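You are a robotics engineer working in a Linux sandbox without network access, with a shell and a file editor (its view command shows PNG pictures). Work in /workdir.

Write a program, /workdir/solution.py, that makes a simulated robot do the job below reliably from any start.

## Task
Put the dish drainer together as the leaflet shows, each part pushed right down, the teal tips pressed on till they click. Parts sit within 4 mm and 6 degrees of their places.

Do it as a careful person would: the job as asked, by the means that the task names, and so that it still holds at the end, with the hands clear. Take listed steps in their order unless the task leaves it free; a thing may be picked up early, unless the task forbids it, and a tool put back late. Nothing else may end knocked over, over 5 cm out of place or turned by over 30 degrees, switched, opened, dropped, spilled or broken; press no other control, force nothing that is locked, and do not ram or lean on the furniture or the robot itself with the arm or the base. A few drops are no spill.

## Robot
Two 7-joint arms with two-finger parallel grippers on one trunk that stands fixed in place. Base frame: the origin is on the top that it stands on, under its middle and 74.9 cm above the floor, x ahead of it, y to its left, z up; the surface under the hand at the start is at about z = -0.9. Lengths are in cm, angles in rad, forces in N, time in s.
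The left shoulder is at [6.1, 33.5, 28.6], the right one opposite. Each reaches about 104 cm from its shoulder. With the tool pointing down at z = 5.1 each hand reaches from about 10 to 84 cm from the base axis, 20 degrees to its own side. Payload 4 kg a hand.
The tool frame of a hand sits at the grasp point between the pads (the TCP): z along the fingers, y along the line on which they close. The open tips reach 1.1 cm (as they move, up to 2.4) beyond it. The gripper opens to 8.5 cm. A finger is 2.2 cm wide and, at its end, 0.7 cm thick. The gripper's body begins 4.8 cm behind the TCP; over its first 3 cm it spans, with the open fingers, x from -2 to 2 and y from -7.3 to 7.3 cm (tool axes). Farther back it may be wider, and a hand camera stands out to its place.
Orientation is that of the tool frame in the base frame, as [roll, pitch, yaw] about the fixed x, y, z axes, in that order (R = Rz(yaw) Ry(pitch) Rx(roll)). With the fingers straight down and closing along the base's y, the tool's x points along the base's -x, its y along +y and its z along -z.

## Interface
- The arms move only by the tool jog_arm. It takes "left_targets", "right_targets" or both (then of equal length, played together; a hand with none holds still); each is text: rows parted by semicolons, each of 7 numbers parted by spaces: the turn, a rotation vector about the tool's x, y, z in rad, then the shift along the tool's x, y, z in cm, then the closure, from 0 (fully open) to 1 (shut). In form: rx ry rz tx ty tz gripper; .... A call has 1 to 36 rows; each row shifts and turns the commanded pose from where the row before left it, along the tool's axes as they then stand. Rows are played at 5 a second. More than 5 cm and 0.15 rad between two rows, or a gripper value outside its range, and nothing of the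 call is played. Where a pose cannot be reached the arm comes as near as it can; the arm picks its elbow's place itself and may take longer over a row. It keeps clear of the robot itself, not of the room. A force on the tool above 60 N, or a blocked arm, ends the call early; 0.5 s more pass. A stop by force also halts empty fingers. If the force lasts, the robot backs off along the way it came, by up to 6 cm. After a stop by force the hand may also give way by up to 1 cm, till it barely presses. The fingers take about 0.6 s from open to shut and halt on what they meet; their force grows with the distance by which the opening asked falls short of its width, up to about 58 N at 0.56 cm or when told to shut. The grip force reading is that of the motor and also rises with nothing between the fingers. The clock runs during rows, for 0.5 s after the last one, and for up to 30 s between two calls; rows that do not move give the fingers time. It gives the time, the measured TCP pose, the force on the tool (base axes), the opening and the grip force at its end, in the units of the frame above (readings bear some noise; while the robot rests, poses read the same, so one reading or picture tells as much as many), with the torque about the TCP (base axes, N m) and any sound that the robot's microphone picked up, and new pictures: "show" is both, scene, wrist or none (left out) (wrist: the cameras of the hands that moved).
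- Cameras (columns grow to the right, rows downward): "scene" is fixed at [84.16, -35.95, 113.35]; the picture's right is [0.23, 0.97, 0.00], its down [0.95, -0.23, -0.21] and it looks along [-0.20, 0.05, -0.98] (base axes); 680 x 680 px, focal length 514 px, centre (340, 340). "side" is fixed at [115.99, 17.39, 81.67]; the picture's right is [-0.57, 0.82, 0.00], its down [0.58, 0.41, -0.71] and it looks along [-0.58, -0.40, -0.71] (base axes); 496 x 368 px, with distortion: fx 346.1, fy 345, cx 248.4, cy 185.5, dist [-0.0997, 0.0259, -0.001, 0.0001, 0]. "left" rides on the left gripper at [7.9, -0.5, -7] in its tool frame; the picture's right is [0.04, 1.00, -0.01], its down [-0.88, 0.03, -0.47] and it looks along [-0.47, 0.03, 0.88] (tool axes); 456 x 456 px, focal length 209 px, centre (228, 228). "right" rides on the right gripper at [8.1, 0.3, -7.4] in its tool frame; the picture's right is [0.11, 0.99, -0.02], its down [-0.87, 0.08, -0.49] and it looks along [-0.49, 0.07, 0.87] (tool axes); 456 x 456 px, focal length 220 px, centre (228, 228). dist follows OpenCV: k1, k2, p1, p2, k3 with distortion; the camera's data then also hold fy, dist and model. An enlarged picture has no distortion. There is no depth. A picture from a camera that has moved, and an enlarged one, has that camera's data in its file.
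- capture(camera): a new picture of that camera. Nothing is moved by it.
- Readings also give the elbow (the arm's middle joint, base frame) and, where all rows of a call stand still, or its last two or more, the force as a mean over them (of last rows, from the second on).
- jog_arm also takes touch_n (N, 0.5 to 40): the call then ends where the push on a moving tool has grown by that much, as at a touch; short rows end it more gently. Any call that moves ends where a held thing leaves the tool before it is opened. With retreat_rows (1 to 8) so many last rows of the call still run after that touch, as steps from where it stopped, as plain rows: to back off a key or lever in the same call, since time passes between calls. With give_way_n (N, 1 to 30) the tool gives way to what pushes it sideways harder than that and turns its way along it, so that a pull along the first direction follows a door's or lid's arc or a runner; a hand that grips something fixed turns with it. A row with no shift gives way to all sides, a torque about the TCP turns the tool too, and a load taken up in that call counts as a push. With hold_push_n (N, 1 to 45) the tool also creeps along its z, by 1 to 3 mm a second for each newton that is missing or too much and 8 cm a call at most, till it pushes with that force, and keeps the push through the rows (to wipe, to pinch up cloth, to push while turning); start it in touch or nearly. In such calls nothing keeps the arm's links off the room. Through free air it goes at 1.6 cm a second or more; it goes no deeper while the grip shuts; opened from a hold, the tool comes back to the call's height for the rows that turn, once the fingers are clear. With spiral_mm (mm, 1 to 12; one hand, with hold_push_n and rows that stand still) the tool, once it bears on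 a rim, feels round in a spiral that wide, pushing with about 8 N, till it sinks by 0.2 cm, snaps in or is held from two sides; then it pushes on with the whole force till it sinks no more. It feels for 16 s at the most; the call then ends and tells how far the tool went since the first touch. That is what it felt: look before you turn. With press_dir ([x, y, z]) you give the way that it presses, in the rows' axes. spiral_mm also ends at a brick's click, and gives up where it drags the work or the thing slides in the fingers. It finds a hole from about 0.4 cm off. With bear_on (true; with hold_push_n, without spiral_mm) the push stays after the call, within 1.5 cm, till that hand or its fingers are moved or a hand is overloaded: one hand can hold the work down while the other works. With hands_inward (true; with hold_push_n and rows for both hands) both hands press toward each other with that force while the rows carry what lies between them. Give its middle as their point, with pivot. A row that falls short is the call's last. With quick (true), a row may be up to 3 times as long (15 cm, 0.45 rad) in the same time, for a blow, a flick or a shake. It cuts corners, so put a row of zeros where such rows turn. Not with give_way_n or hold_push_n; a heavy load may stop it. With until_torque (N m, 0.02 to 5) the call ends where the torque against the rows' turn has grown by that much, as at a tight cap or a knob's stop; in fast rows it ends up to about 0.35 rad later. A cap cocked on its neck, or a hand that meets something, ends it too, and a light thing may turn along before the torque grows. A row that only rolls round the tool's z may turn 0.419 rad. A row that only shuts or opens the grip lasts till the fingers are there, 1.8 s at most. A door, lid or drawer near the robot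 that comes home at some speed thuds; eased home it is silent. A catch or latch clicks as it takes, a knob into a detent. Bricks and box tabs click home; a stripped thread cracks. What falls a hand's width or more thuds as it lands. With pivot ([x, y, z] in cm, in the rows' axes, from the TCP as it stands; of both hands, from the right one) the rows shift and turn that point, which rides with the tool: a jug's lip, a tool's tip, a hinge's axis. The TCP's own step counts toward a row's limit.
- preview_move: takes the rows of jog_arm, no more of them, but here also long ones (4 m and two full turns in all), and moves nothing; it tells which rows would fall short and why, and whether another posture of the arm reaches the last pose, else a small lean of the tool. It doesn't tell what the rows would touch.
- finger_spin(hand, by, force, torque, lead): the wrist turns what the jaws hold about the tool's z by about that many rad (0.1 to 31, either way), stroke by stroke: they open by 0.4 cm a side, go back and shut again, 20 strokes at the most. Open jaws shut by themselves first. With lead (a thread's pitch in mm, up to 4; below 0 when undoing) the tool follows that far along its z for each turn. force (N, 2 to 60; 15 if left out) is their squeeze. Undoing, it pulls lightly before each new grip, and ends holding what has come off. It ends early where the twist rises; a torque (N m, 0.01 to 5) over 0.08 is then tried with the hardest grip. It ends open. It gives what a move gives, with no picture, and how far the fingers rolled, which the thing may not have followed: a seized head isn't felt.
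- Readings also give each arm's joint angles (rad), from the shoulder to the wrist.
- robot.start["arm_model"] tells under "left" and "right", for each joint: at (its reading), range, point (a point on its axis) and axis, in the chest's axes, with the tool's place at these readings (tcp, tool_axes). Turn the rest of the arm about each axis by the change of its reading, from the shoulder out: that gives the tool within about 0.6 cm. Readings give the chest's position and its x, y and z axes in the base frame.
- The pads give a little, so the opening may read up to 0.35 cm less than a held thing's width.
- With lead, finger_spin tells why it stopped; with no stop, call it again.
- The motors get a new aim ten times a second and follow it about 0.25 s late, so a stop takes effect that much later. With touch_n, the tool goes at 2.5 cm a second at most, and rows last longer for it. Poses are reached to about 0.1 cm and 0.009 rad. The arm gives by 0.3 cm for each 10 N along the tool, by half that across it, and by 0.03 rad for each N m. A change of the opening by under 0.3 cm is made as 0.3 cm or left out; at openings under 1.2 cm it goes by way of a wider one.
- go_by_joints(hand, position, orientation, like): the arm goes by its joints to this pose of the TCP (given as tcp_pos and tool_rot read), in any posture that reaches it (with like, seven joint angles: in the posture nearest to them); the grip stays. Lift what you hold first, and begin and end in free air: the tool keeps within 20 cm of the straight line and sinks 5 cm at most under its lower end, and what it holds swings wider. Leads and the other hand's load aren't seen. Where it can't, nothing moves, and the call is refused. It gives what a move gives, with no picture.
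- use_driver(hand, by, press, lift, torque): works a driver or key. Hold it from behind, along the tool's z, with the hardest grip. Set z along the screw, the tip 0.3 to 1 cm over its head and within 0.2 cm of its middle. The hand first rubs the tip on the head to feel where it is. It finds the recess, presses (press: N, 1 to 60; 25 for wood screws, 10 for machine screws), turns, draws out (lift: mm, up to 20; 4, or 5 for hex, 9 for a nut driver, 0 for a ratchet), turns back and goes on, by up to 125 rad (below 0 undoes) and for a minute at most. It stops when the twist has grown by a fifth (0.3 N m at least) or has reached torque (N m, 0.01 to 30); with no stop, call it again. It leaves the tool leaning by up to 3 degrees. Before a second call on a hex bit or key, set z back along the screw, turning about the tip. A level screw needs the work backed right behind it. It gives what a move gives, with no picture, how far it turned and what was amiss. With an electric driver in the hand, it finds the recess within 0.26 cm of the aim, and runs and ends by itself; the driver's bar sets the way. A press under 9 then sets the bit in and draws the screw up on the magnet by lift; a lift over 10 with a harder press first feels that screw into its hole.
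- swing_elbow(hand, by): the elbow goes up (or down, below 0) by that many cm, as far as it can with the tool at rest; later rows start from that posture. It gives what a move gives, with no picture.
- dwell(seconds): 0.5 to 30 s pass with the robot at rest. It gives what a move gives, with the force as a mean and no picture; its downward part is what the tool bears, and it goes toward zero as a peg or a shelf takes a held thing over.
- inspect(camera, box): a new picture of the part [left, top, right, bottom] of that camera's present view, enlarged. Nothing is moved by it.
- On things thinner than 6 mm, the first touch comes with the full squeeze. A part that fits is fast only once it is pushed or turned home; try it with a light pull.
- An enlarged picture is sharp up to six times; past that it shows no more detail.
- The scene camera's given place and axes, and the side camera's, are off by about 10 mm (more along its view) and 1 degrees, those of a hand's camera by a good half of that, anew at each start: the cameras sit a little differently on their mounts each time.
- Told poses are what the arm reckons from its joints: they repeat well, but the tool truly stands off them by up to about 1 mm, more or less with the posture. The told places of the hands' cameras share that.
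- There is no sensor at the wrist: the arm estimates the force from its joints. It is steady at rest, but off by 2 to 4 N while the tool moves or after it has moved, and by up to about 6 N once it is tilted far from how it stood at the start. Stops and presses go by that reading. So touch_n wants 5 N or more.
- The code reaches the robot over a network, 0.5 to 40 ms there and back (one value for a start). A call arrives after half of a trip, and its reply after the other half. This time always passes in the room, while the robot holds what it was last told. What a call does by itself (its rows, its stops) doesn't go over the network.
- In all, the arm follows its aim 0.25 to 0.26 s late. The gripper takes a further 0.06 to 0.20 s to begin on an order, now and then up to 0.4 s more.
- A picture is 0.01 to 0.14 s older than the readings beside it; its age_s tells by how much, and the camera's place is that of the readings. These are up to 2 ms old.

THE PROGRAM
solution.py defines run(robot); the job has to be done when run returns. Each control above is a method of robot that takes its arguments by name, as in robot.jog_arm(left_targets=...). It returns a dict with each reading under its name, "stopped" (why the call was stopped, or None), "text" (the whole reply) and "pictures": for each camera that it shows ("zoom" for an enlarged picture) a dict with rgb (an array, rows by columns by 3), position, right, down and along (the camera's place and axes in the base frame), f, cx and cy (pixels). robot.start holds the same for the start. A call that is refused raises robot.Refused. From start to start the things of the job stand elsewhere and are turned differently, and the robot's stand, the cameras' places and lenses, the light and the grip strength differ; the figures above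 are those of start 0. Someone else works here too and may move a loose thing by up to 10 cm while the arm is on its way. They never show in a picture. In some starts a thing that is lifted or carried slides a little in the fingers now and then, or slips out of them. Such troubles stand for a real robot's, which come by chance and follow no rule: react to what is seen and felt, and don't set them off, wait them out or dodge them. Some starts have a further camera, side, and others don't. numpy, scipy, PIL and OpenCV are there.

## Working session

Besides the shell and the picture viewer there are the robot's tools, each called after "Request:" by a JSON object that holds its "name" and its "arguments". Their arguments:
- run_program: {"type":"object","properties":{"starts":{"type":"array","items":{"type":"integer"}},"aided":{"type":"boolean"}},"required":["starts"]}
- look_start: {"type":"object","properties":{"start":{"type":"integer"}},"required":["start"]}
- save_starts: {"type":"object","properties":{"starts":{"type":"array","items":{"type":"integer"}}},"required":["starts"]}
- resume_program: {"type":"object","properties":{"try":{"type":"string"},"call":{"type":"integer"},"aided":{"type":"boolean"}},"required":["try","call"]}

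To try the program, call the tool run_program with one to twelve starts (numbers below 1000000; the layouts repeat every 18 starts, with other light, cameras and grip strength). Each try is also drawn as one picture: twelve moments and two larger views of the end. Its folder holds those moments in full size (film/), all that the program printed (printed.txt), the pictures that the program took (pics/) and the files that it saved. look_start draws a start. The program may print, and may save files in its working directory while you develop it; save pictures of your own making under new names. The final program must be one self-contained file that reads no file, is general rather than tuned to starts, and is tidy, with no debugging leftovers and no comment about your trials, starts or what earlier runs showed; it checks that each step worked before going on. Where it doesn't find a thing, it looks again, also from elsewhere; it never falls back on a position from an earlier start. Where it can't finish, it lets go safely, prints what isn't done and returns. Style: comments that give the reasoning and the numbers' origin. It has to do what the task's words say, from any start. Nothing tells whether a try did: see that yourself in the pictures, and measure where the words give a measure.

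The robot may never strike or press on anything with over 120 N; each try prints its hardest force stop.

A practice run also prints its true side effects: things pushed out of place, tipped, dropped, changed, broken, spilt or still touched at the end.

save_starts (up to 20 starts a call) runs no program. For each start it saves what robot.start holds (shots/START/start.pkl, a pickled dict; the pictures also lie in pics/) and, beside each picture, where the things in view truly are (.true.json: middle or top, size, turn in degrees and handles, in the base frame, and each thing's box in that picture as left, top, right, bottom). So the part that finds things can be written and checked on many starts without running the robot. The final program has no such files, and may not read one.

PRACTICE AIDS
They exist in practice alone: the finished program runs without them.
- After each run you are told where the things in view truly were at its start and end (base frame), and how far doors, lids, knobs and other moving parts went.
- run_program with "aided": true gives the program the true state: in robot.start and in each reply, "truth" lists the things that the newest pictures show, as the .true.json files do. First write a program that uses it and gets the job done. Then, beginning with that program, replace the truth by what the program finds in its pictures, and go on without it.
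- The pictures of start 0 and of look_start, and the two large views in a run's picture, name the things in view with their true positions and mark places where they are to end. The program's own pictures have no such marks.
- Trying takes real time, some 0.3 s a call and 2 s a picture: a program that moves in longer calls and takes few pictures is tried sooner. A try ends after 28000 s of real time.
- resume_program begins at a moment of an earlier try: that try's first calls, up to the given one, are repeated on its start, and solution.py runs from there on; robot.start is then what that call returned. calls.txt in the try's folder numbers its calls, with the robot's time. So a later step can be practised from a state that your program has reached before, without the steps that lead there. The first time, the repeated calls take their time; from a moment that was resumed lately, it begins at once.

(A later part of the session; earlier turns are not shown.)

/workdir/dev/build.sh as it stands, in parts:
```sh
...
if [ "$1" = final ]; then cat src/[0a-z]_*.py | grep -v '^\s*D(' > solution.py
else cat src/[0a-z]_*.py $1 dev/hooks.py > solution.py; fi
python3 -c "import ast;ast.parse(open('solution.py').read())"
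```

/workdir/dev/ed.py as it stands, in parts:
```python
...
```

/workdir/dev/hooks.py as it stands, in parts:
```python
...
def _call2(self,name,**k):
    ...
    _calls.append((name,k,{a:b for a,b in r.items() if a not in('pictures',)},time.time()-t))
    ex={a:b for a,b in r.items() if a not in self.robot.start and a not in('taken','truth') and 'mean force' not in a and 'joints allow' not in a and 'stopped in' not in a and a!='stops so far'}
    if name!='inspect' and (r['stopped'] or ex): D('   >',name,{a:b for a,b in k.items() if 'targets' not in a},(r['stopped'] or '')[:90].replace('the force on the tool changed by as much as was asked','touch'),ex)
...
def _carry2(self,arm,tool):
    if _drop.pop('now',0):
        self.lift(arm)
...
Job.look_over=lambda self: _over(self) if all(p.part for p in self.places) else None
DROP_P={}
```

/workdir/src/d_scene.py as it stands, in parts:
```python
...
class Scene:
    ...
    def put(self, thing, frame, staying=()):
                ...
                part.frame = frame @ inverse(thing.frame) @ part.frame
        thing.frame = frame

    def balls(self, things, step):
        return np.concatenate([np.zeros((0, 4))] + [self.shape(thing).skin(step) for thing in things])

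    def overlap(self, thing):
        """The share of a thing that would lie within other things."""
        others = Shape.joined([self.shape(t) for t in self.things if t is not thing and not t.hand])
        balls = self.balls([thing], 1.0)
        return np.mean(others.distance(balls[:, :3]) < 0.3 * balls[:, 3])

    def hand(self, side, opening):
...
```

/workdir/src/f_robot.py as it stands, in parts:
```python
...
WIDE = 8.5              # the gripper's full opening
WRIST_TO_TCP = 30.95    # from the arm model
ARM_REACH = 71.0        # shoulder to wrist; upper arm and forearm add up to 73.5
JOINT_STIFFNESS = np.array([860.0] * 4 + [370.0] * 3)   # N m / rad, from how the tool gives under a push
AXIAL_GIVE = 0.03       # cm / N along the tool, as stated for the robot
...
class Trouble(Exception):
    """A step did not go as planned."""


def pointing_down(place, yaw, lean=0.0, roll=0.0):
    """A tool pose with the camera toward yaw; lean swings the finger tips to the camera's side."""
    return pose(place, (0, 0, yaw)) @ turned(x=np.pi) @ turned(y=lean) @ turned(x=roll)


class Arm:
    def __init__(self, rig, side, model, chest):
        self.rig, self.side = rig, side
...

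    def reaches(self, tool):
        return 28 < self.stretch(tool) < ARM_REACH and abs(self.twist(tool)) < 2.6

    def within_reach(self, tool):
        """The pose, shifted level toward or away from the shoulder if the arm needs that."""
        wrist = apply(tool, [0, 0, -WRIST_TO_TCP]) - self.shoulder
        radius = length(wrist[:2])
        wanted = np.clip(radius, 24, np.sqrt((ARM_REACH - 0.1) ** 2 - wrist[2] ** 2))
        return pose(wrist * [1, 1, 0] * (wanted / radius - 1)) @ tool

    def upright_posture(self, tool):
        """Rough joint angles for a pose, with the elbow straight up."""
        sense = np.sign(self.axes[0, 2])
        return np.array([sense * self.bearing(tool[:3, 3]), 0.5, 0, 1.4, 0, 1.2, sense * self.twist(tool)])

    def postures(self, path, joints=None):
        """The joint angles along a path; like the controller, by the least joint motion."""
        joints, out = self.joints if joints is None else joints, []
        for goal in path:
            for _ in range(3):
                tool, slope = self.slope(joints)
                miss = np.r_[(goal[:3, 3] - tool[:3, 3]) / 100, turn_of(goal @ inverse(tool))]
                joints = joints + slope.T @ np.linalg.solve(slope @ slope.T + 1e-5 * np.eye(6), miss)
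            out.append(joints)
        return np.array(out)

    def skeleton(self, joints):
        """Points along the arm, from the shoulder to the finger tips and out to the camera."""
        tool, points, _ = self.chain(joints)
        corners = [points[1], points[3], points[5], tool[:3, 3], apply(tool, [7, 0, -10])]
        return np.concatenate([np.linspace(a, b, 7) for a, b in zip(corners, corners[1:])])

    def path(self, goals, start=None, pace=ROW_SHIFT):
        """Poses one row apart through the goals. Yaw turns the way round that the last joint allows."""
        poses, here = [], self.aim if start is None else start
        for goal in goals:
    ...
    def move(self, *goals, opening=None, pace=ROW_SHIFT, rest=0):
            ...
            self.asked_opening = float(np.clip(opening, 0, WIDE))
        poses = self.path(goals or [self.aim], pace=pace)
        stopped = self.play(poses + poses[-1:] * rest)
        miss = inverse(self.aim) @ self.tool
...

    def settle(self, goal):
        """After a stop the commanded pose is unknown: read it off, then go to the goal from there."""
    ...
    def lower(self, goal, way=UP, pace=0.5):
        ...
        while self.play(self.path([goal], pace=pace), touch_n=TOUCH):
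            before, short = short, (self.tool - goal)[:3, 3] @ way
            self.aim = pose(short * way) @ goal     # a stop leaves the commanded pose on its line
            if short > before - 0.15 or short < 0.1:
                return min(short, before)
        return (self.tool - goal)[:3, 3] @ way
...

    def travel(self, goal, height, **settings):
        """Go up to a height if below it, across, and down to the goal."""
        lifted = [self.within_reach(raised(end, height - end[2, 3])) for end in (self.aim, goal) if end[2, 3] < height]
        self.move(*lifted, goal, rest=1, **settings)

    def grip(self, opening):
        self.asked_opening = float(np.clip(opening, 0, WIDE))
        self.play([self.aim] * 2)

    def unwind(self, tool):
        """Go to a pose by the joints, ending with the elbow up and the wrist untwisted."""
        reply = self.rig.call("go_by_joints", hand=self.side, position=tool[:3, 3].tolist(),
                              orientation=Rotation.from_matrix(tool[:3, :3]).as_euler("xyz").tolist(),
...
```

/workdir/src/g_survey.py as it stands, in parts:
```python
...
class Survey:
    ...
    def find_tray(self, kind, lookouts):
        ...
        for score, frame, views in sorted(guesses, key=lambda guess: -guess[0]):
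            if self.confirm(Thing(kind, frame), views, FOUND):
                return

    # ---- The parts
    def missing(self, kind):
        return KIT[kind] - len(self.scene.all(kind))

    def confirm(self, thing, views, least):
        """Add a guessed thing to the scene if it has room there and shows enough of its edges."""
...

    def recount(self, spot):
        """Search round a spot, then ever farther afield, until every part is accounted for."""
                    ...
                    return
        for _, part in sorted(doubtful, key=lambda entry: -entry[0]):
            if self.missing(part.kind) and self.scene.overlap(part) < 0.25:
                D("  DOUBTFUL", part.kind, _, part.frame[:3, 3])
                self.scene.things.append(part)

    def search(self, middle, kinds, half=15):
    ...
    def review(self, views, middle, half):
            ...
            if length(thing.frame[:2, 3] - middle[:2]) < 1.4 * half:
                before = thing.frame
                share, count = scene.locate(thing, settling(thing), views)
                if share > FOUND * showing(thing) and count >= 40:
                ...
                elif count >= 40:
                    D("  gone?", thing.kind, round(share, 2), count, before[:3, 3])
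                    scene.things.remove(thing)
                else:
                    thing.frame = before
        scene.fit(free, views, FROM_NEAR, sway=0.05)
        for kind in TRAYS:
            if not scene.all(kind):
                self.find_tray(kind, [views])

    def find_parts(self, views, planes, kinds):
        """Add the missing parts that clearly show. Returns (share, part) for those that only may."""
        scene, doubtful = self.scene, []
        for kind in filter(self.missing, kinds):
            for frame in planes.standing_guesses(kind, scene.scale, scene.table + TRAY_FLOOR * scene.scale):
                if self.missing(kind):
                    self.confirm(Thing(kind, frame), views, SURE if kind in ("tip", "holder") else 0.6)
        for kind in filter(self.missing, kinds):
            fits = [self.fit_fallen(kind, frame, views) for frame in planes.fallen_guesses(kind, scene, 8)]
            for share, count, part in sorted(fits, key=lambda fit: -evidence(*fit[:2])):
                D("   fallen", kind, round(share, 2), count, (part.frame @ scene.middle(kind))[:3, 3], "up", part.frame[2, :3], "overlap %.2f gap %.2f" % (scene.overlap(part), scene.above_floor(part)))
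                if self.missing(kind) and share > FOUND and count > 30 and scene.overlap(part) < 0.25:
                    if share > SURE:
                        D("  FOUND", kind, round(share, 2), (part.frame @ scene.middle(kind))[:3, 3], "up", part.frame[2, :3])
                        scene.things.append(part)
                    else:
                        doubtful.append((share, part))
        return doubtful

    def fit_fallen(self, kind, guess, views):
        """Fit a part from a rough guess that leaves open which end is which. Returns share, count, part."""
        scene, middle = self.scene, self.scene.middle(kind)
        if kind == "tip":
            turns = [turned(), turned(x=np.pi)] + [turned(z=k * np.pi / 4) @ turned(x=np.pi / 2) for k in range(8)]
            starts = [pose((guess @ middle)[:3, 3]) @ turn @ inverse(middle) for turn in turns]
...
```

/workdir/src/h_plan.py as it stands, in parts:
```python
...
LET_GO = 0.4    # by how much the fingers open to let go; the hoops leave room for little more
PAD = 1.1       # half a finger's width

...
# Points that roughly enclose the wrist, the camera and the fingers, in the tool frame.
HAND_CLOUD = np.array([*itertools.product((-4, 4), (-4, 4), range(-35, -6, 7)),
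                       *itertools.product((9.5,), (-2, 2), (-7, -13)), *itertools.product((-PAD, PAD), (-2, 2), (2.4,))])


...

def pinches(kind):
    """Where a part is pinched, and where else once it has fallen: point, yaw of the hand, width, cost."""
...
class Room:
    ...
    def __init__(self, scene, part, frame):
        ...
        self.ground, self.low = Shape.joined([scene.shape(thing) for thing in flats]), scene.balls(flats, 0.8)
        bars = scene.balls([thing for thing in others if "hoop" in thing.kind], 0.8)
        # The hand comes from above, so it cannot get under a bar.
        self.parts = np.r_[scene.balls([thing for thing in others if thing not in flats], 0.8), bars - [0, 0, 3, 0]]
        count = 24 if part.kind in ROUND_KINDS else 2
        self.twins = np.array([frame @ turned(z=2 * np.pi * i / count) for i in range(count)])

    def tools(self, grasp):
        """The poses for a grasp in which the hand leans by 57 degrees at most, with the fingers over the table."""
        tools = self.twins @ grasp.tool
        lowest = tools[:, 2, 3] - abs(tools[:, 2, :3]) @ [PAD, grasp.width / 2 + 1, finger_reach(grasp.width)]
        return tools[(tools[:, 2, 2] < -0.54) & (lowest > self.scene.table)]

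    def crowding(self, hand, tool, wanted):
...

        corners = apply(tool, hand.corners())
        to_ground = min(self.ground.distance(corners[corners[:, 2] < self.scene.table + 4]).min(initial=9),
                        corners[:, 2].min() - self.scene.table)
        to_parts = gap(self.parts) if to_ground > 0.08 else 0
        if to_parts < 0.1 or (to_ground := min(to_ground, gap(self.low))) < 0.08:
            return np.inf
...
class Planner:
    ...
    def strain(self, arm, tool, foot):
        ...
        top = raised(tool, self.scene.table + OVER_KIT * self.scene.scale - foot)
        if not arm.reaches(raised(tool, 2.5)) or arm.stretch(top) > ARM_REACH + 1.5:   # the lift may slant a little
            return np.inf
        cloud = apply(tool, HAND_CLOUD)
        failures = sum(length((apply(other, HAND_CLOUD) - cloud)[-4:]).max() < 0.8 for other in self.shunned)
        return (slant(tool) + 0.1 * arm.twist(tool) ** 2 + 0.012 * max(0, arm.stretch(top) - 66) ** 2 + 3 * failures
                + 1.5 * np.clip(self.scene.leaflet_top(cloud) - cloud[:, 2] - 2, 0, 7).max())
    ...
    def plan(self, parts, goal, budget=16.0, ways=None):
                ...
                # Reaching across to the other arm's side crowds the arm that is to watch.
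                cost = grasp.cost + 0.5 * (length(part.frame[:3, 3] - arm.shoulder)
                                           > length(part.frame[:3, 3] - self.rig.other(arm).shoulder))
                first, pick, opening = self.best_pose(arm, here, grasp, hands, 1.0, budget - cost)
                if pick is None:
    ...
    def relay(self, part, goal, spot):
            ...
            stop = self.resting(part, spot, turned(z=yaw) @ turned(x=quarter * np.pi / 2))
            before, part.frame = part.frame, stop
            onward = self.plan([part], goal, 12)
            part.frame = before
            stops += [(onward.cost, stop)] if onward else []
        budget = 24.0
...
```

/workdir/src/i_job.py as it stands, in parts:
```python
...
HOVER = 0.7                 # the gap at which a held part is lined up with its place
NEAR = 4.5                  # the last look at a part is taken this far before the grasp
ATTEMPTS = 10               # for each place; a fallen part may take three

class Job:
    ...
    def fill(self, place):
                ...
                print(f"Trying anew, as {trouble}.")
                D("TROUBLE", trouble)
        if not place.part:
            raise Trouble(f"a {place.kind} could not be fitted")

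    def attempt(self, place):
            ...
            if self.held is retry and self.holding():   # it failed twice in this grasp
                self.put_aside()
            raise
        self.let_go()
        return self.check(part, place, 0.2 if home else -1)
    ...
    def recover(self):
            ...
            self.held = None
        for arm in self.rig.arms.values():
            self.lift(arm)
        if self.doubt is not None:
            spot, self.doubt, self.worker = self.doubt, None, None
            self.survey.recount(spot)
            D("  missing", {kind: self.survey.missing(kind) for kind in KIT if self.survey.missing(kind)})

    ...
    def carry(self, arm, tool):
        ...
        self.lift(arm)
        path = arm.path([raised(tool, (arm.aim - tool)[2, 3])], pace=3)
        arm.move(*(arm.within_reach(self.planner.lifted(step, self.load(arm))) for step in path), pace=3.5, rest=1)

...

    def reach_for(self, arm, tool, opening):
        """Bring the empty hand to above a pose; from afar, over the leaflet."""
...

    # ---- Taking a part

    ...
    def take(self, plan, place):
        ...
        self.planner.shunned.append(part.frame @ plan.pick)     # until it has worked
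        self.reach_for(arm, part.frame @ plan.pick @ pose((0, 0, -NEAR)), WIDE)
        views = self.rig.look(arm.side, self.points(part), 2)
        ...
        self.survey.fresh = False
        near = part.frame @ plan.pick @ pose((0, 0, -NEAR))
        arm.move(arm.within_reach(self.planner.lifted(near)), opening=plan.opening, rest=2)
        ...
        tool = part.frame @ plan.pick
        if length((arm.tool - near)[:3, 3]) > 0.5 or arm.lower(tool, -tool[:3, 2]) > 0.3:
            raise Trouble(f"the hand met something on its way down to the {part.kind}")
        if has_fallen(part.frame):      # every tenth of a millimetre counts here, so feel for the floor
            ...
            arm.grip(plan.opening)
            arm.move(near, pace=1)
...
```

View /workdir/runs/014_start2/film.png

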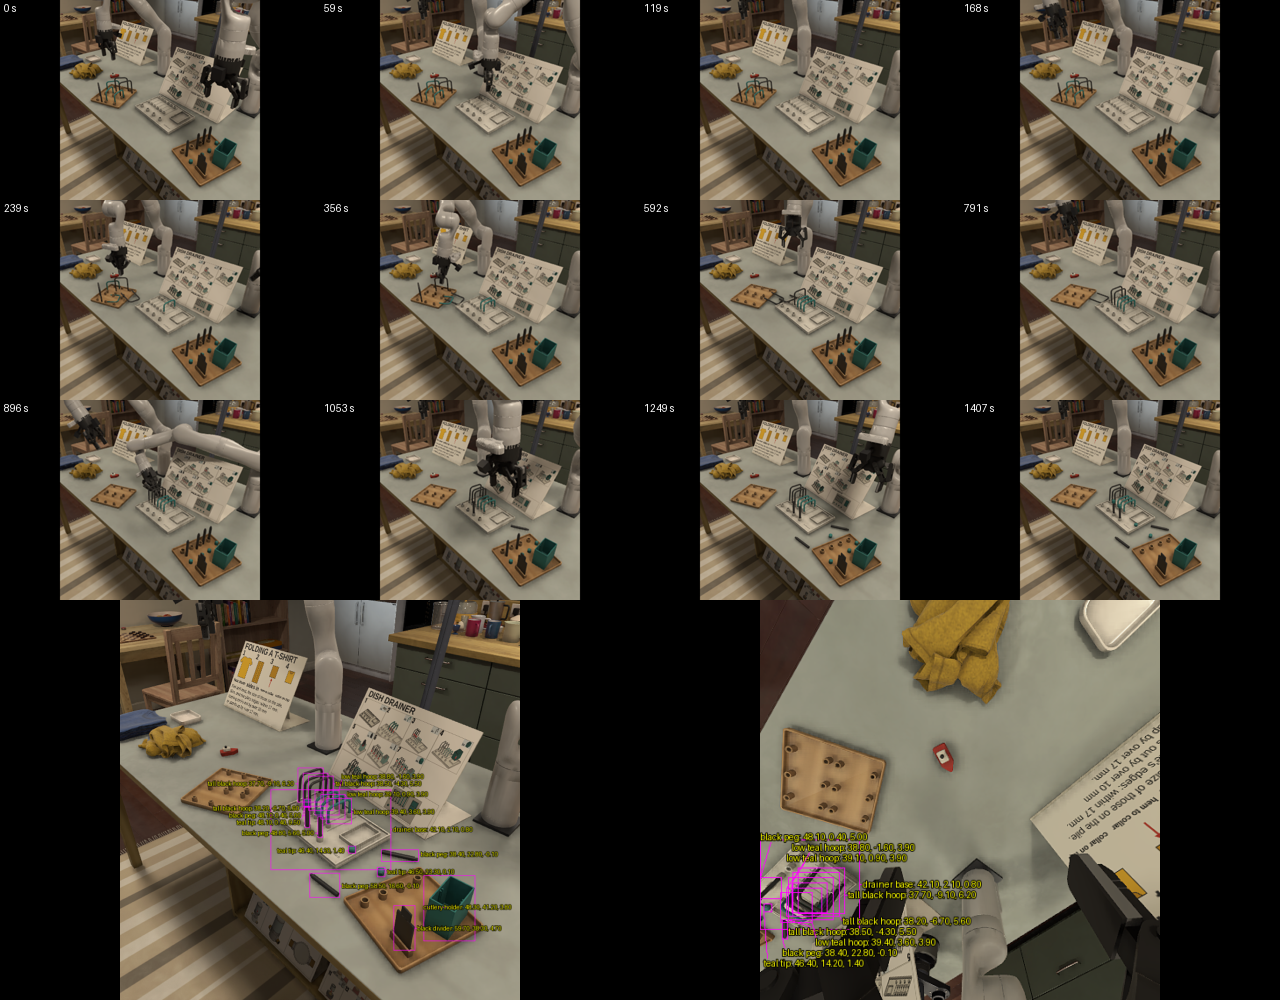

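```bash
cd /workdir/dev && python3 - <<'EOF'
from ed import *
sub('src/f_robot.py',('''WRIST_TO_TCP = 30.95    # from the arm model
ARM_REACH = 71.0        # shoulder to wrist; upper arm and forearm add up to 73.5
''','''UPPER_ARM, FOREARM, WRIST_TO_TCP = 42.1, 31.4, 30.95    # from the arm model
ARM_FOLD, ARM_REACH = 27.0, 71.0    # shoulder to wrist, 2.5 cm short of what the elbow allows
'''),('''    """A step did not go as planned."""

''','''    """A step did not go as planned."""


class OutOfReach(Trouble):
    """An arm fell short of a pose in its present posture."""

'''),('''class Arm:
''','''def upright(tool, height):
    return pointing_down((*tool[:2, 3], height), yaw_of(tool))


class Arm:
'''))
between('src/f_robot.py','    def reaches(','    def postures(','''    def reaches(self, tool):
        """Whether no joint is near its end, and the upper arm rises enough to pass over a leaflet."""
        if abs(self.twist(tool)) > 2.6 or length((self.within_reach(tool) - tool)[:3, 3]) > 0.15:
            return False
        joints = self.upright_posture(tool)
        return joints[1] < 1.2 and (abs(joints[4:]) < self.limits[4:, 1] - 0.15).all()

    def within_reach(self, tool):
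        """The pose, shifted level toward or away from the shoulder if the arm needs that."""
        *level, height = apply(tool, [0, 0, -WRIST_TO_TCP]) - self.shoulder
        nearest, farthest = np.sqrt(np.maximum(np.square([ARM_FOLD, ARM_REACH]) - height ** 2, 24 ** 2))
        level, outward = np.array(level), unit(tool[:2, 3] - self.shoulder[:2])
        shift = outward * max(nearest - level @ outward, 0) - unit(level) * max(length(level) - farthest, 0)
        return pose((*shift, 0)) @ tool

    def upright_posture(self, tool):
        """The joint angles for a pose, with the elbow straight up and the forearm least rolled."""
        wrist = apply(tool, [0, 0, -WRIST_TO_TCP])
        span, bearing, links = self.stretch(tool), self.bearing(wrist), np.array([UPPER_ARM, FOREARM])
        corners = np.arccos(np.clip((links ** 2 + span ** 2 - links[::-1] ** 2) / (2 * links * span), -1, 1))
        upper, fore = np.arccos((wrist - self.shoulder)[2] / span) + corners * [-1, 1]      # from the vertical
        hand = turned(y=-fore) @ turned(z=-bearing) @ tool
        roll = wrap(2 * np.arctan2(hand[1, 2], hand[0, 2])) / 2
        hand, sense = turned(z=-roll) @ hand, np.sign(self.axes[0, 2])     # the arms are mirror images
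        return np.array([sense * bearing, upper, 0, fore - upper, sense * roll,
                         np.arctan2(hand[0, 2], hand[2, 2]), sense * np.arctan2(hand[1, 0], -hand[1, 1])])

    def sag(self, joints):
        """How much higher the elbow could stand with the hand where it is."""
        shoulder, elbow, wrist = self.chain(joints)[1][[1, 3, 5]]
        line = unit(wrist - shoulder)
        spoke = elbow - shoulder - (elbow - shoulder) @ line * line
        return length(spoke) * length(line[:2]) - spoke[2]

''')
between('src/f_robot.py','''        poses = self.path(goals or [self.aim], pace=pace)
''','    def settle(','''        poses, stopped = self.path(goals or [self.aim], pace=pace), None
        poses += poses[-1:] * rest
        while poses:
            # Left to itself the elbow drifts sideways and down on long turns, so these are broken to raise it.
            count = next((i for i, joints in enumerate(self.postures(poses)) if i > 5 and self.sag(joints) > 7), len(poses))
            stopped, poses = self.play(poses[:count]), poses[count:]
            miss = inverse(self.aim) @ self.tool
            self.readings_in_aim = 1 if length(miss[:3, 3]) > 0.25 else min(self.readings_in_aim + 1, 6)
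            self.aim = self.aim @ pose(miss[:3, 3] / self.readings_in_aim, turn_of(miss) / self.readings_in_aim)
            if stopped:
                raise Trouble(f"the {self.side} arm {stopped}")
            if length(miss[:3, 3]) > 1.5 or length(turn_of(miss)) > 0.06:
                self.aim, self.readings_in_aim = self.tool, 1
                raise OutOfReach(f"the {self.side} arm did not reach its goal")
            if count > 5 and self.sag(self.joints) > 4:
                D("  SWING", self.side, "%.1f" % self.sag(self.joints), self.joints)
                self.rig.call("swing_elbow", hand=self.side, by=self.sag(self.joints))
                D("  swung", "%.1f" % self.sag(self.joints), self.joints, (self.tool - self.aim)[:3, 3])

''')
between('src/f_robot.py','    def travel(','    def grip(','''    def travel(self, goal, height, **settings):
        """Go up to a height if below it, across with the hand upright, and down to the goal."""
        over = [self.within_reach(upright(end, height)) for end in (self.aim, goal) if end[2, 3] < height - 0.5]
        try:
            self.move(*over, goal, rest=1, **settings)
        except OutOfReach:      # a joint has wound up; going by the joints may sink by 5 cm
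            if self.aim[2, 3] < height - 0.5:
                self.unwind(self.within_reach(upright(self.aim, height + 5)))
            self.unwind(self.within_reach(upright(goal, max(height + 5, goal[2, 3]))))
            self.move(goal, rest=1)

''')
sub('src/f_robot.py',("poses, stopped = self.path(goals or [self.aim], pace=pace), None","poses = self.path(goals or [self.aim], pace=pace)"))
EOF
cat t4.py; cat > /tmp/x.py <<'EOF'
import sys; sys.path.insert(0,'/workdir/dev')
from off import *
class R: pass
r=R(); r.start=load(2); rig=Rig(r,Scene()); rng=np.random.default_rng(0)
for arm in rig.arms.values():
    print(arm.limits[:,1], length(np.diff(arm.points[[1,3,5]],axis=0)))
    for k in range(4):
        t=pointing_down(arm.shoulder+[45,rng.uniform(-20,20),-15],rng.uniform(-2,2),rng.uniform(-.8,.8),rng.uniform(-.4,.4))
        j=arm.upright_posture(t); m=inverse(t)@arm.chain(j)[0]; print(j,m[:3,3],turn_of(m),round(arm.sag(j),2),arm.reaches(t))
EOF
python3 /tmp/x.py
```

```text
from off import *
class Fake:
    Refused=Exception
    def __init__(s,i): s.start=load(i)
for i in [int(a) for a in sys.argv[1:]] or [26 if i==8 else i for i in range(18)]:
    T=sorted(truth(i),key=lambda t:t['name']!='drainer base'); sc=Scene(); rig=Rig(Fake(i),sc); sc.things=true_things(T); sc.scale=T[0]['size'][0]/30
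    P=Planner(rig); t=time.time(); out=[]
    for pl in leaflet():
        parts=[p for p in sc.all(pl.kind) if not p.place]
        if not parts: continue
        p=P.plan(parts,pl.frame(sc))
        if p is None: out.append('NONE'); part=parts[0]
        else:
            part=p.part; tl=np.degrees(np.arccos(-p.pick[2,2]))
            out.append('%s%.1f'%(p.arm.side[0],p.cost)+('/%.0f'%tl if tl>1 else ''))
        pl.part=part; part.place=pl; part.frame=pl.frame(sc)
    print(i,' '.join(o+(' |' if k in(2,5,6,7,11) else '') for k,o in enumerate(out)),'%.0fs'%(time.time()-t),flush=True)
[3.054 2.199 3.054 2.531 3.054 2.042 3.054] [42.085 31.444]
[ 0.042  1.094  0.     0.905 -0.255  1.917  0.717] [ 8.497 11.648 -3.527] [-0.362  0.316  0.173] 0.0 False
[-0.152  0.666  0.     1.52  -0.199  1.137 -1.615] [-11.079   0.475  -1.999] [ 0.016 -0.361 -0.168] 0.0 True
[ 0.373  0.527  0.     2.044 -1.029  0.747 -2.853] [-27.13  -11.382 -21.03 ] [ 1.341 -0.398 -1.51 ] 0.0 True
[-0.38   0.866  0.     1.179  0.111  1.53   2.323] [-4.904  4.522 -0.718] [-0.151 -0.162  0.009] 0.0 True
[3.054 2.199 3.054 2.531 3.054 2.042 3.054] [42.09  31.446]
[ 0.321  0.787  0.     1.296 -0.013  1.384 -0.149] [-0.108 -0.917  0.013] [ 0.025 -0.004  0.005] 0.0 True
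[-0.26   0.5    0.     1.863 -0.386  0.61  -1.526] [-12.289  -4.733  -2.867] [ 0.02  -0.442  0.632] 0.0 True
[ 0.158  0.523  0.     2.596  0.11  -0.842 -0.349] [-2.182 -4.723 -0.402] [ 0.155 -0.056 -0.147] 0.01 False
[0.125 0.399 0.    2.059 0.155 0.378 0.599] [-1.498  3.035 -0.14 ] [-0.094 -0.065 -0.288] 0.0 True
```

```bash
cd /workdir/dev && sed -i 's/fore - upper, sense \* roll,/fore - upper, -sense * roll,/' ../src/f_robot.py && python3 /tmp/x.py; python3 see.py 014_start2 590 596
```

```text
[3.054 2.199 3.054 2.531 3.054 2.042 3.054] [42.085 31.444]
[0.042 1.094 0.    0.905 0.255 1.917 0.717] [ 0.107  0.106 -0.016] [-0.  0.  0.] 0.0 False
[-0.152  0.666  0.     1.52   0.199  1.137 -1.615] [-0.153  0.026  0.015] [-0. -0.  0.] 0.0 True
[ 0.373  0.527  0.     2.044  1.029  0.747 -2.853] [-0.118 -0.081 -0.022] [ 0. -0. -0.] 0.0 True
[-0.38   0.866  0.     1.179 -0.111  1.53   2.323] [ 0.088 -0.11   0.032] [0. 0. 0.] 0.0 True
[3.054 2.199 3.054 2.531 3.054 2.042 3.054] [42.09  31.446]
[ 0.321  0.787  0.     1.296  0.013  1.384 -0.149] [ 0.006 -0.144  0.024] [-0. -0. -0.] 0.0 True
[-0.26   0.5    0.     1.863  0.386  0.61  -1.526] [-0.132 -0.049  0.025] [-0. -0. -0.] 0.0 True
[ 0.158  0.523  0.     2.596 -0.11  -0.842 -0.349] [-0.1   -0.11   0.022] [ 0. -0. -0.] 0.01 False
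[ 0.125  0.399  0.     2.059 -0.155  0.378  0.599] [ 0.06  -0.124  0.056] [ 0. -0. -0.] 0.0 True
```

View /tmp/m.png

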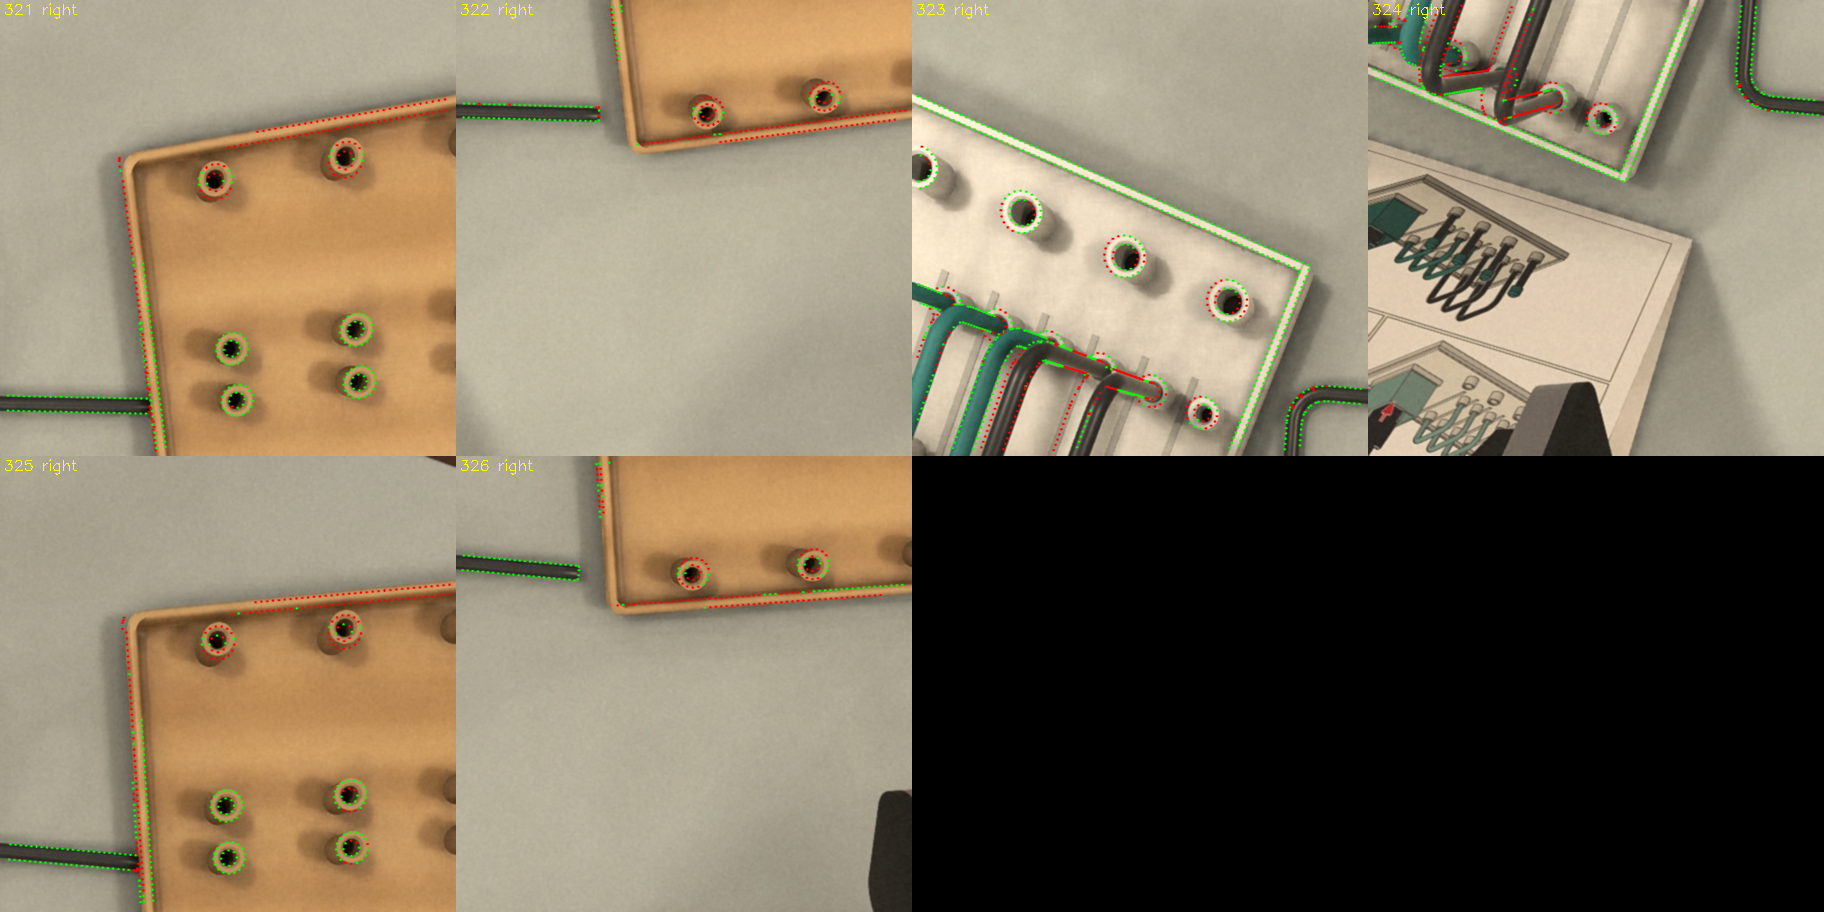

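```bash
cd /workdir/dev && cat > /tmp/x.py <<'EOF'
import sys; sys.path.insert(0,'/workdir/dev')
from t3 import *
off.D=lambda *a:None
for name in sys.argv[1:]:
    r=Run(name); out=[]
    for k,(mid,i,n) in enumerate(list(searches(r))[:2]):
        S,vs=setup(r,mid,i,n); sc=S.scene; s0=sc.scale; t=sc.all(TRAYS[1-k])[0]
        a=sc.locate(t,settling(t),vs)[0]
        b=sc.fit({t:leeway(.5,.1,1e-4,.05)},vs,[.4]+FROM_NEAR,scale=True,sway=.05)[t][0]
        out.append('%.3f->%.3f share %.2f->%.2f dz %.2f'%(s0,sc.scale,a,b,t.frame[2,3]-sc.table))
    print(name,out)
EOF
python3 /tmp/x.py 013_start3 013_start5 & python3 /tmp/x.py 014_start2 014_start7; wait
```

```text
014_start2 ['0.937->0.933 share 0.73->0.79 dz 0.02', '0.937->0.936 share 0.82->0.86 dz 0.05']
014_start7 ['0.943->0.940 share 0.70->0.75 dz 0.12', '0.943->0.942 share 0.68->0.68 dz 0.08']
013_start3 ['0.961->0.955 share 0.60->0.67 dz 0.06', '0.961->0.961 share 0.62->0.62 dz -0.01']
013_start5 ['0.986->0.982 share 0.64->0.78 dz 0.10', '0.986->0.985 share 0.81->0.83 dz -0.00']
```

```bash
cd /workdir/dev && cat > /tmp/x.py <<'EOF'
import sys; sys.path.insert(0,'/workdir/dev')
from t3 import *
off.D=lambda *a:None
r=Run('014_start2')
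for k,(mid,i,n) in enumerate(list(searches(r))):
    if i not in (263,285,307,329): continue
    S,vs=setup(r,mid,i,n); sc=S.scene; S.follow_base(vs); print(i,[v.shift[:3,3].round(2) for v in vs[::4]])
    for t in sc.all(TRAYS[0]):
        f=t.frame; print('  tray',sc.match(t,vs),sc.fit({t:leeway(.5,.5,.05,.05)},vs,FROM_GUESS+[.1])[t],(t.frame-f)[:3,3],turn_of(t.frame@inverse(f)))
    print('  ',[(round(sc.locate(t,leeway(.05,.1,.04,.01),vs)[0],2),t.frame[:2,2]) for t in sc.things if t.place])
EOF
python3 /tmp/x.py
```

```text
263 [array([0., 0., 0.]), array([0.01, 0.02, 0.  ]), array([-0.08,  0.04, -0.01]), array([-0.04,  0.02, -0.04]), array([ 0.01,  0.01, -0.  ])]
  tray (0.8732762719923918, 4206) (0.890692124105012, 4190) [ 0.055 -0.032 -0.037] [-0.  0.  0.]
   [(0.93, array([ 0.003, -0.013])), (0.93, array([-0.001, -0.003])), (0.91, array([0.009, 0.011])), (0.91, array([ 0.011, -0.009])), (0.92, array([0.009, 0.001]))]
285 [array([0., 0., 0.]), array([-0.06,  0.04, -0.01]), array([-0.11,  0.07, -0.02]), array([-0.06,  0.03, -0.06]), array([-0.02, -0.  , -0.06])]
  tray (0.6381345926800472, 3388) (0.9005917159763314, 3380) [ 0.03  -0.121 -0.02 ] [0.001 0.002 0.008]
   [(0.9, array([ 0.003, -0.011])), (0.94, array([ 0.006, -0.003])), (0.92, array([0.001, 0.014])), (0.9, array([-0.005, -0.009])), (0.9, array([0.006, 0.006]))]
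307 [array([0., 0., 0.]), array([-0.03, -0.01,  0.01]), array([-0.12,  0.06,  0.03]), array([-0.07, -0.  , -0.04]), array([ 0.02, -0.02, -0.02])]
  tray (0.655210643015521, 2706) (0.6734317343173432, 2710) [-0.073 -0.001  0.01 ] [0.001 0.001 0.002]
   [(0.91, array([-0.002, -0.01 ])), (0.93, array([-0.   , -0.006])), (0.9, array([0.011, 0.014])), (0.89, array([ 0.003, -0.008])), (0.94, array([-0.007, -0.058]))]
329 [array([0., 0., 0.]), array([-0.  ,  0.03,  0.03]), array([-0.05,  0.08, -0.01]), array([-0.06,  0.02, -0.03]), array([-0.02,  0.03, -0.02])]
  tray (0.8295454545454546, 3608) (0.905937846836848, 3604) [-0.04  -0.056  0.025] [0.    0.001 0.   ]
   [(0.91, array([-0.007, -0.009])), (0.91, array([ 0.   , -0.003])), (0.9, array([0.007, 0.015])), (0.9, array([ 0.005, -0.008])), (0.93, array([-0.01 , -0.055]))]
```

```bash
cd /workdir/dev && python3 - <<'EOF'
from ed import *
sub('src/d_scene.py',('''        thing.frame = frame

    def balls''','''        thing.frame = pose(frame[:3, 3], turn_of(frame))     # or rounding errors would compound from fit to fit

    def balls'''),('''    def overlap(self, thing):
        """The share of a thing that would lie within other things."""
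        others = Shape.joined([self.shape(t) for t in self.things if t is not thing and not t.hand])
        balls = self.balls([thing], 1.0)
        return np.mean(others.distance(balls[:, :3]) < 0.3 * balls[:, 3])
''','''    def overlap(self, thing):
        """The share of a thing that would lie within other things."""
        others = Shape.joined([self.shape(t) for t in self.things if t is not thing and not t.hand])
        balls = self.balls([thing], 1.0)
        return np.mean(others.distance(balls[:, :3]) < np.maximum(0.3 * balls[:, 3], balls[:, 3] - 0.3))
'''))
between('src/g_survey.py','    def confirm(','    def recount(','''    def admit(self, share, count, thing, least):
        """Add a thing to the scene if one is missing, and it shows enough of its edges and has room."""
        if self.missing(thing.kind) and share > least * showing(thing) and count >= 30 and self.scene.overlap(thing) < 0.25:
            D("  FOUND" if tilt_of(thing.frame) > 0.1 or least < SURE and thing.kind in KIT else "  confirm", thing.kind, round(share, 2), count, thing.frame[:3, 3], "up", thing.frame[2, :3])
            self.scene.things.append(thing)

''')
sub('src/g_survey.py',('''            if self.confirm(Thing(kind, frame), views, FOUND):
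                return
''','''            if self.missing(kind):
                self.admit(*self.fit_standing(kind, frame, views), FOUND)
'''),('return KIT[kind] - len','return KIT.get(kind, 1) - len'),('''        for _, part in sorted(doubtful, key=lambda entry: -entry[0]):
            if self.missing(part.kind) and self.scene.overlap(part) < 0.25:
                D("  DOUBTFUL", part.kind, _, part.frame[:3, 3])
                self.scene.things.append(part)
''','''        for fit in sorted(doubtful, key=lambda fit: -fit[0]):
            self.admit(*fit, FOUND)
'''),('''            if not scene.all(kind):
                self.find_tray''','''            if self.missing(kind):
                self.find_tray'''))
between('src/g_survey.py','    def find_parts(','    def fit_fallen(','''    def find_parts(self, views, planes, kinds):
        """Add the missing parts that clearly show. Returns all fits, for those that only may."""
        scene, standing, fallen = self.scene, [], []
        for kind in filter(self.missing, kinds):
            for frame in planes.standing_guesses(kind, scene.scale, scene.table + TRAY_FLOOR * scene.scale):
                if self.missing(kind):
                    standing.append(self.fit_standing(kind, frame, views))
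                    self.admit(*standing[-1], SURE)
        for kind in filter(self.missing, kinds):
            fits = [self.fit_fallen(kind, frame, views) for frame in planes.fallen_guesses(kind, scene, 8)]
            for fit in sorted(fits, key=lambda fit: -evidence(*fit[:2])):
                D("   fallen", kind, round(fit[0], 2), fit[1], (fit[2].frame @ scene.middle(kind))[:3, 3], "up", fit[2].frame[2, :3], "overlap %.2f gap %.2f" % (scene.overlap(fit[2]), scene.above_floor(fit[2])))
                self.admit(*fit, SURE)
            fallen += fits
        for fit in sorted(standing, key=lambda fit: -fit[0]):     # these may have lost their feet in a shadow
            self.admit(*fit, (FOUND + SURE) / 2)
        return standing + fallen

    def fit_standing(self, kind, guess, views):
        """Fit an upright thing from a guess, if there is room for it. Returns share, count, thing."""
        thing = Thing(kind, guess)
        return *(self.scene.locate(thing, settling(thing), views) if self.scene.overlap(thing) < 0.6 else (0, 0)), thing

''')
sub('src/h_plan.py',('''PAD = 1.1 ''','''APPROACH = 2.2  # how far the hand comes and goes along its fingers; farther off it moves straight down or up
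PAD = 1.1 '''),('''HAND_CLOUD = np.array([*itertools.product((-4, 4), (-4, 4), range(-35, -6, 7)),
                       *itertools.product((9.5,), (-2, 2), (-7, -13)), *itertools.product((-PAD, PAD), (-2, 2), (2.4,))])
''','''FINGER_TIPS = np.array([*itertools.product((-PAD, PAD), (-2, 2), (2.4,))])
HAND_CLOUD = np.array([*itertools.product((-4, 4), (-4, 4), range(-35, -6, 7)), *itertools.product((9.5,), (-2, 2), (-7, -13)),
                       *itertools.product((0,), (-5, 5), (1.1,)), *itertools.product((0,), (-7.3, 7.3), (-4,)), *FINGER_TIPS])
'''),('''        bars = scene.balls([thing for thing in others if "hoop" in thing.kind], 0.8)
        # The hand comes from above, so it cannot get under a bar.
        self.parts = np.r_[scene.balls([thing for thing in others if thing not in flats], 0.8), bars - [0, 0, 3, 0]]
''','''        # The hand comes from above, so it cannot get under a bar.
        bars = scene.balls([thing for thing in others if "hoop" in thing.kind], 0.8)
        curtains = np.concatenate([bars - [0, 0, drop, 0] for drop in (2, 4, 6)])
        self.parts = np.r_[scene.balls([thing for thing in others if thing not in flats], 0.8),
                           curtains[curtains[:, 2] > scene.table + 3]]
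        # Whether the part would catch on another on its way up.
        own = scene.shape(part, frame).skin(0.8)[:, None]
        self.covered = ((length((self.parts - own)[..., :2]) < (self.parts + own)[..., 3] - 0.3)
                        & ((self.parts - own)[..., 2] > 0.3)).any()
'''),('''        corners = apply(tool, hand.corners())
''','''        corners = apply(tool, hand.corners())
'''),('''        to_parts = gap(self.parts) if to_ground > 0.08 else 0
''','''        passed = np.r_[self.parts, self.parts + np.append(APPROACH * tool[:3, 2], 0)]   # as the approach meets them
        to_parts = gap(passed) if to_ground > 0.08 else 0
'''),('''        if not arm.reaches(raised(tool, 2.5)) or arm.stretch(top) > ARM_REACH + 1.5:   # the lift may slant a little
            return np.inf
        cloud = apply(tool, HAND_CLOUD)
        failures = sum(length((apply(other, HAND_CLOUD) - cloud)[-4:]).max() < 0.8 for other in self.shunned)
''','''        if (arm.stretch(top) > ARM_REACH + 1.5      # the lift may slant a little
                or not all(map(arm.reaches, (tool, before(tool), arm.within_reach(top))))):
            return np.inf
        cloud = apply(tool, HAND_CLOUD)
        failures = sum(length(apply(other, FINGER_TIPS) - apply(tool, FINGER_TIPS)).max() < 0.8 for other in self.shunned)
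'''),('''def pinches(kind):''','''def before(tool, above=2.3):
    """The pose from which the hand comes to a grasp; by default that of its last look."""
    return raised(tool @ pose((0, 0, -APPROACH)), above)


def pinches(kind):'''),('''                cost = grasp.cost + 0.5 * (length(part.frame[:3, 3] - arm.shoulder)
                                           > length(part.frame[:3, 3] - self.rig.other(arm).shoulder))
''','''                across = length(part.frame[:3, 3] - arm.shoulder) > length(part.frame[:3, 3] - self.rig.other(arm).shoulder)
                cost = grasp.cost + 0.5 * across + 4 * here.covered
'''),('''            before, part.frame = part.frame, stop
            onward = self.plan([part], goal, 12)
            part.frame = before
''','''            now, part.frame = part.frame, stop
            onward = self.plan([part], goal, 12)
            part.frame = now
'''))
sub('src/i_job.py',('''NEAR = 4.5                  # the last look at a part is taken this far before the grasp
''',''),('''        path = arm.path([raised(tool, (arm.aim - tool)[2, 3])], pace=3)
''','''        height = arm.aim[2, 3]      # it turns with the hand upright, which keeps the joints off their ends
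        path = arm.path([upright(arm.aim, height), upright(tool, height), raised(tool, height - tool[2, 3])], pace=3)
'''),('''        self.reach_for(arm, part.frame @ plan.pick @ pose((0, 0, -NEAR)), WIDE)''','''        self.reach_for(arm, before(part.frame @ plan.pick))'''),
('near = part.frame @ plan.pick @ pose((0, 0, -NEAR))','near = before(part.frame @ plan.pick)'),
('''        if length((arm.tool - near)[:3, 3]) > 0.5 or arm.lower(tool, -tool[:3, 2]) > 0.3:
''','''        if (length((arm.tool - near)[:3, 3]) > 0.5 or arm.lower(before(tool, 0)) > 0.4
                or arm.lower(tool, -tool[:3, 2]) > 0.3):
'''),('arm.move(near, pace=1)','arm.move(before(tool, 0), pace=1)'),
('arm.move(arm.aim @ pose((0, 0, -3.5)), pace=1)','arm.move(before(arm.aim, 0), before(arm.aim, 1.3), pace=1.1)'),
('self.reach_for(plan.arm, plan.goal @ plan.put, WIDE)','self.reach_for(plan.arm, plan.goal @ plan.put)'),
('''        before = part.frame
        self.scene.fit({part: settling(part, 0.03''','''        last = part.frame
        self.scene.fit({part: settling(part, 0.03'''),
('(part.frame - before)[:3, 3], turn_of(part.frame @ inverse(before)))','(part.frame - last)[:3, 3], turn_of(part.frame @ inverse(last)))'),
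('((part.frame - before) @','((part.frame - last) @'),
('''            before = other.frame
''','''            last = other.frame
'''),('other.frame = before','other.frame = last'),
('''            before = np.inf
            while slipping < short < before - 0.25''','''            last = np.inf
            while slipping < short < last - 0.25'''),('before, short = short, (arm.tool','last, short = short, (arm.tool'),
('''        play = leeway(0.08, 0.15, 0.008, 0.008)''','''        play = leeway(0.08, 0.15, 0.02 if "hoop" in part.kind else 0.008, 0.008)    # hoops rock in their sockets'''),
('''                self.put_aside()
            raise
''','''                self.planner.shunned.append(retry.goal @ retry.put)
                self.put_aside()
            raise
'''),
('''        for arm in self.rig.arms.values():
            self.lift(arm)
        if self.doubt''','''        for arm in self.rig.arms.values():
            try:
                self.lift(arm)
            except OutOfReach:
                self.survey.park(arm)
        if self.doubt'''),
('''                D("TROUBLE", trouble)
''','''                D("TROUBLE", trouble)
                if isinstance(trouble, OutOfReach):
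                    self.worker = None      # so that both arms set out from their home postures
'''))
between('src/i_job.py','    def reach_for(','    # ---- Taking a part','''    def reach_for(self, arm, tool):
        """Bring the wide open hand to above a pose; from afar, over the leaflet."""
        arm.asked_opening = WIDE
        if arm.aim[2, 3] > OVER_LEAFLET - 3:
            arm.travel(arm.within_reach(self.planner.lifted(tool)), OVER_LEAFLET)
        else:
            self.carry(arm, tool)

''')
sub('src/f_robot.py',('before, short = short, (self.tool - goal)','last, short = short, (self.tool - goal)'),('short > before - 0.15','short > last - 0.15'),('min(short, before)','min(short, last)'))
sub('src/g_survey.py',('                before = thing.frame\n','                last = thing.frame\n'),('count, before[:3, 3])','count, last[:3, 3])'),('thing.frame = before','thing.frame = last'))
EOF
grep -n "before" ../src/*.py | cut -c1-150; (python3 t4.py 0 1 2 3 4 5 6 7 26 > /tmp/a.txt & python3 t4.py 9 10 11 12 13 14 15 16 17 > /tmp/b.txt; wait; cat /tmp/a.txt /tmp/b.txt | sed 's/0\././g')
```

```text
../src/a_geometry.py:71:# How a solid looks. A HOLE is only a dark disc in the solid listed before it;
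../src/c_views.py:11:    better calibration also improves the pictures taken before.
../src/f_robot.py:308:        """Whether a point is well within a camera's field, with no part of the robot close before it."""
../src/h_plan.py:64:def before(tool, above=2.3):
../src/h_plan.py:183:                or not all(map(arm.reaches, (tool, before(tool), arm.within_reach(top))))):
../src/i_job.py:198:        self.reach_for(arm, before(part.frame @ plan.pick))
../src/i_job.py:204:        near = before(part.frame @ plan.pick)
../src/i_job.py:210:        if (length((arm.tool - near)[:3, 3]) > 0.5 or arm.lower(before(tool, 0)) > 0.4
../src/i_job.py:221:            arm.move(before(tool, 0), pace=1)
../src/i_job.py:357:        arm.move(before(arm.aim, 0), before(arm.aim, 1.3), pace=1.1)
0 r.0 r1.0/9 r2.0/9 | r.1 r.1 r.1 | l.3 | r3.6/36 | r.0 r.1 r.4/9 r.7/9 | r.6/9 r.7 r1.0/9 2s
1 r.4 r.7 r1.1/9 | r.0 r.0 r.0 | l.1 | l.2 | l.9/9 l.5/9 l.3 l.0 | r1.6/18 l1.0/9 l.4 2s
2 r.1 r.4 r1.0 | r.1 r.1 r.2 | l.0 | l.3 | l.0 l.0 l.0 l.0 | l.3 l.3 l.3 2s
3 r.0 r.8/9 r3.9/9 | r.0 r.0 r.8/9 | l.1 | l.3 | l.8/9 l.4/9 l.2 l.0 | l1.6/18 l.8/9 l.3 5s
4 r.3 r.9 r1.6/18 | r.1 r.3 r.6/9 | l.2 | l.3 | r1.0/9 l1.1/18 l.7/9 l.4/9 | r1.6/18 l1.9/18 l1.3/9 3s
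5 r.1 r.7/9 r7.3/17 | r.0 r.0 r.1 | l.1 | l.3 | l.3 l.0 l.0 l.0 | l.5 l.3 l.3 6s
6 r.4 r1.5/9 r2.0/9 | r.0 r.1 r.2 | l.4 | l.2 | l.5 l.0 l.0 l.0 | l.4 l.3 l.3 2s
7 r.4 r.4 r.8 | r.0 r.2 r.0 | l.1 | l.3 | r.0 r.1 l.2 l.0 | r.6 r.6 l.4 2s
26 r.0 r.0 r.0 | r.0 r.8 r.1 | l.1 | l.6 | r.8 l1.2/18 l.8/9 l.9/9 | r1.6/18 r2.2/18 l1.8/18 3s
9 r.1 r1.3/12 r2.5/9 | r.1 r.1 r.1 | l.0 | l.3 | l.1 l.0 l.0 l.0 | l.3 l.3 l.2 3s
10 r.2 r.5 r1.2/9 | r.0 r.0 r.0 | l.0 | l.3 | l.5/9 l.2 l.0 l.0 | l1.0/9 l.3 l.3 2s
11 r.5/9 r1.6/9 r5.8/48 | r.0 r.1 r1.5/12 | l.1 | l.2 | r1.1/9 l.8/9 l.4/9 l.0 | r1.7/18 l1.5/9 l.4 6s
12 r.0 r1.0 r1.1/9 | r.0 r.7 r.0 | l.0 | l.5 | r.9/9 l.7/9 l.5/9 l.3 | r1.6/18 r1.6/18 l1.0/9 3s
13 r1.9/18 r2.6/18 r2.9/20 | r.0 r.2 r.2 | l.0 | l.6 | r.9/9 l.8/9 l.4/9 l.4/9 | r1.6/18 r1.7/18 l.9/9 5s
14 r.1 r1.3/9 r4.0/17 | r.0 r.1 r.2 | l.1 | l.3 | l.3 l.1 l.0 l.0 | l.4 l.2 l.2 2s
15 r.5 r.1 r3.2/12 | r.0 r.1 r.2 | l.0 | l.3 | l.4/9 l.2 l.0 l.0 | l.9/9 l.3 l.3 5s
16 r.0 r1.8 r2.7/20 | r.1 r.2 r.9/9 | l1.9 | l.3 | l.0 l.0 l.0 l.0 | l.2 l.2 l2.9 4s
17 r.1 r.0 r.6 | r.1 r.1 r.1 | l.0 | l.3 | l1.0/18 l.5/9 l.3 l.2 | l2.0/18 l1.1/9 l.3 2s
```

```bash
cd /workdir/dev && python3 - <<'EOF'
from ed import *
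sub('dev/hooks.py',("if _drop.pop('now',0):","if self.load(arm) and _drop.pop('now',0):"),("DROP_P={}","DROP_P={'low hoop':.15,'tall hoop':.15}"),("and a!='stops so far'","and a!='stops so far' and 'hardest' not in a"))
EOF
bash build.sh
```

```text
(no output)
```

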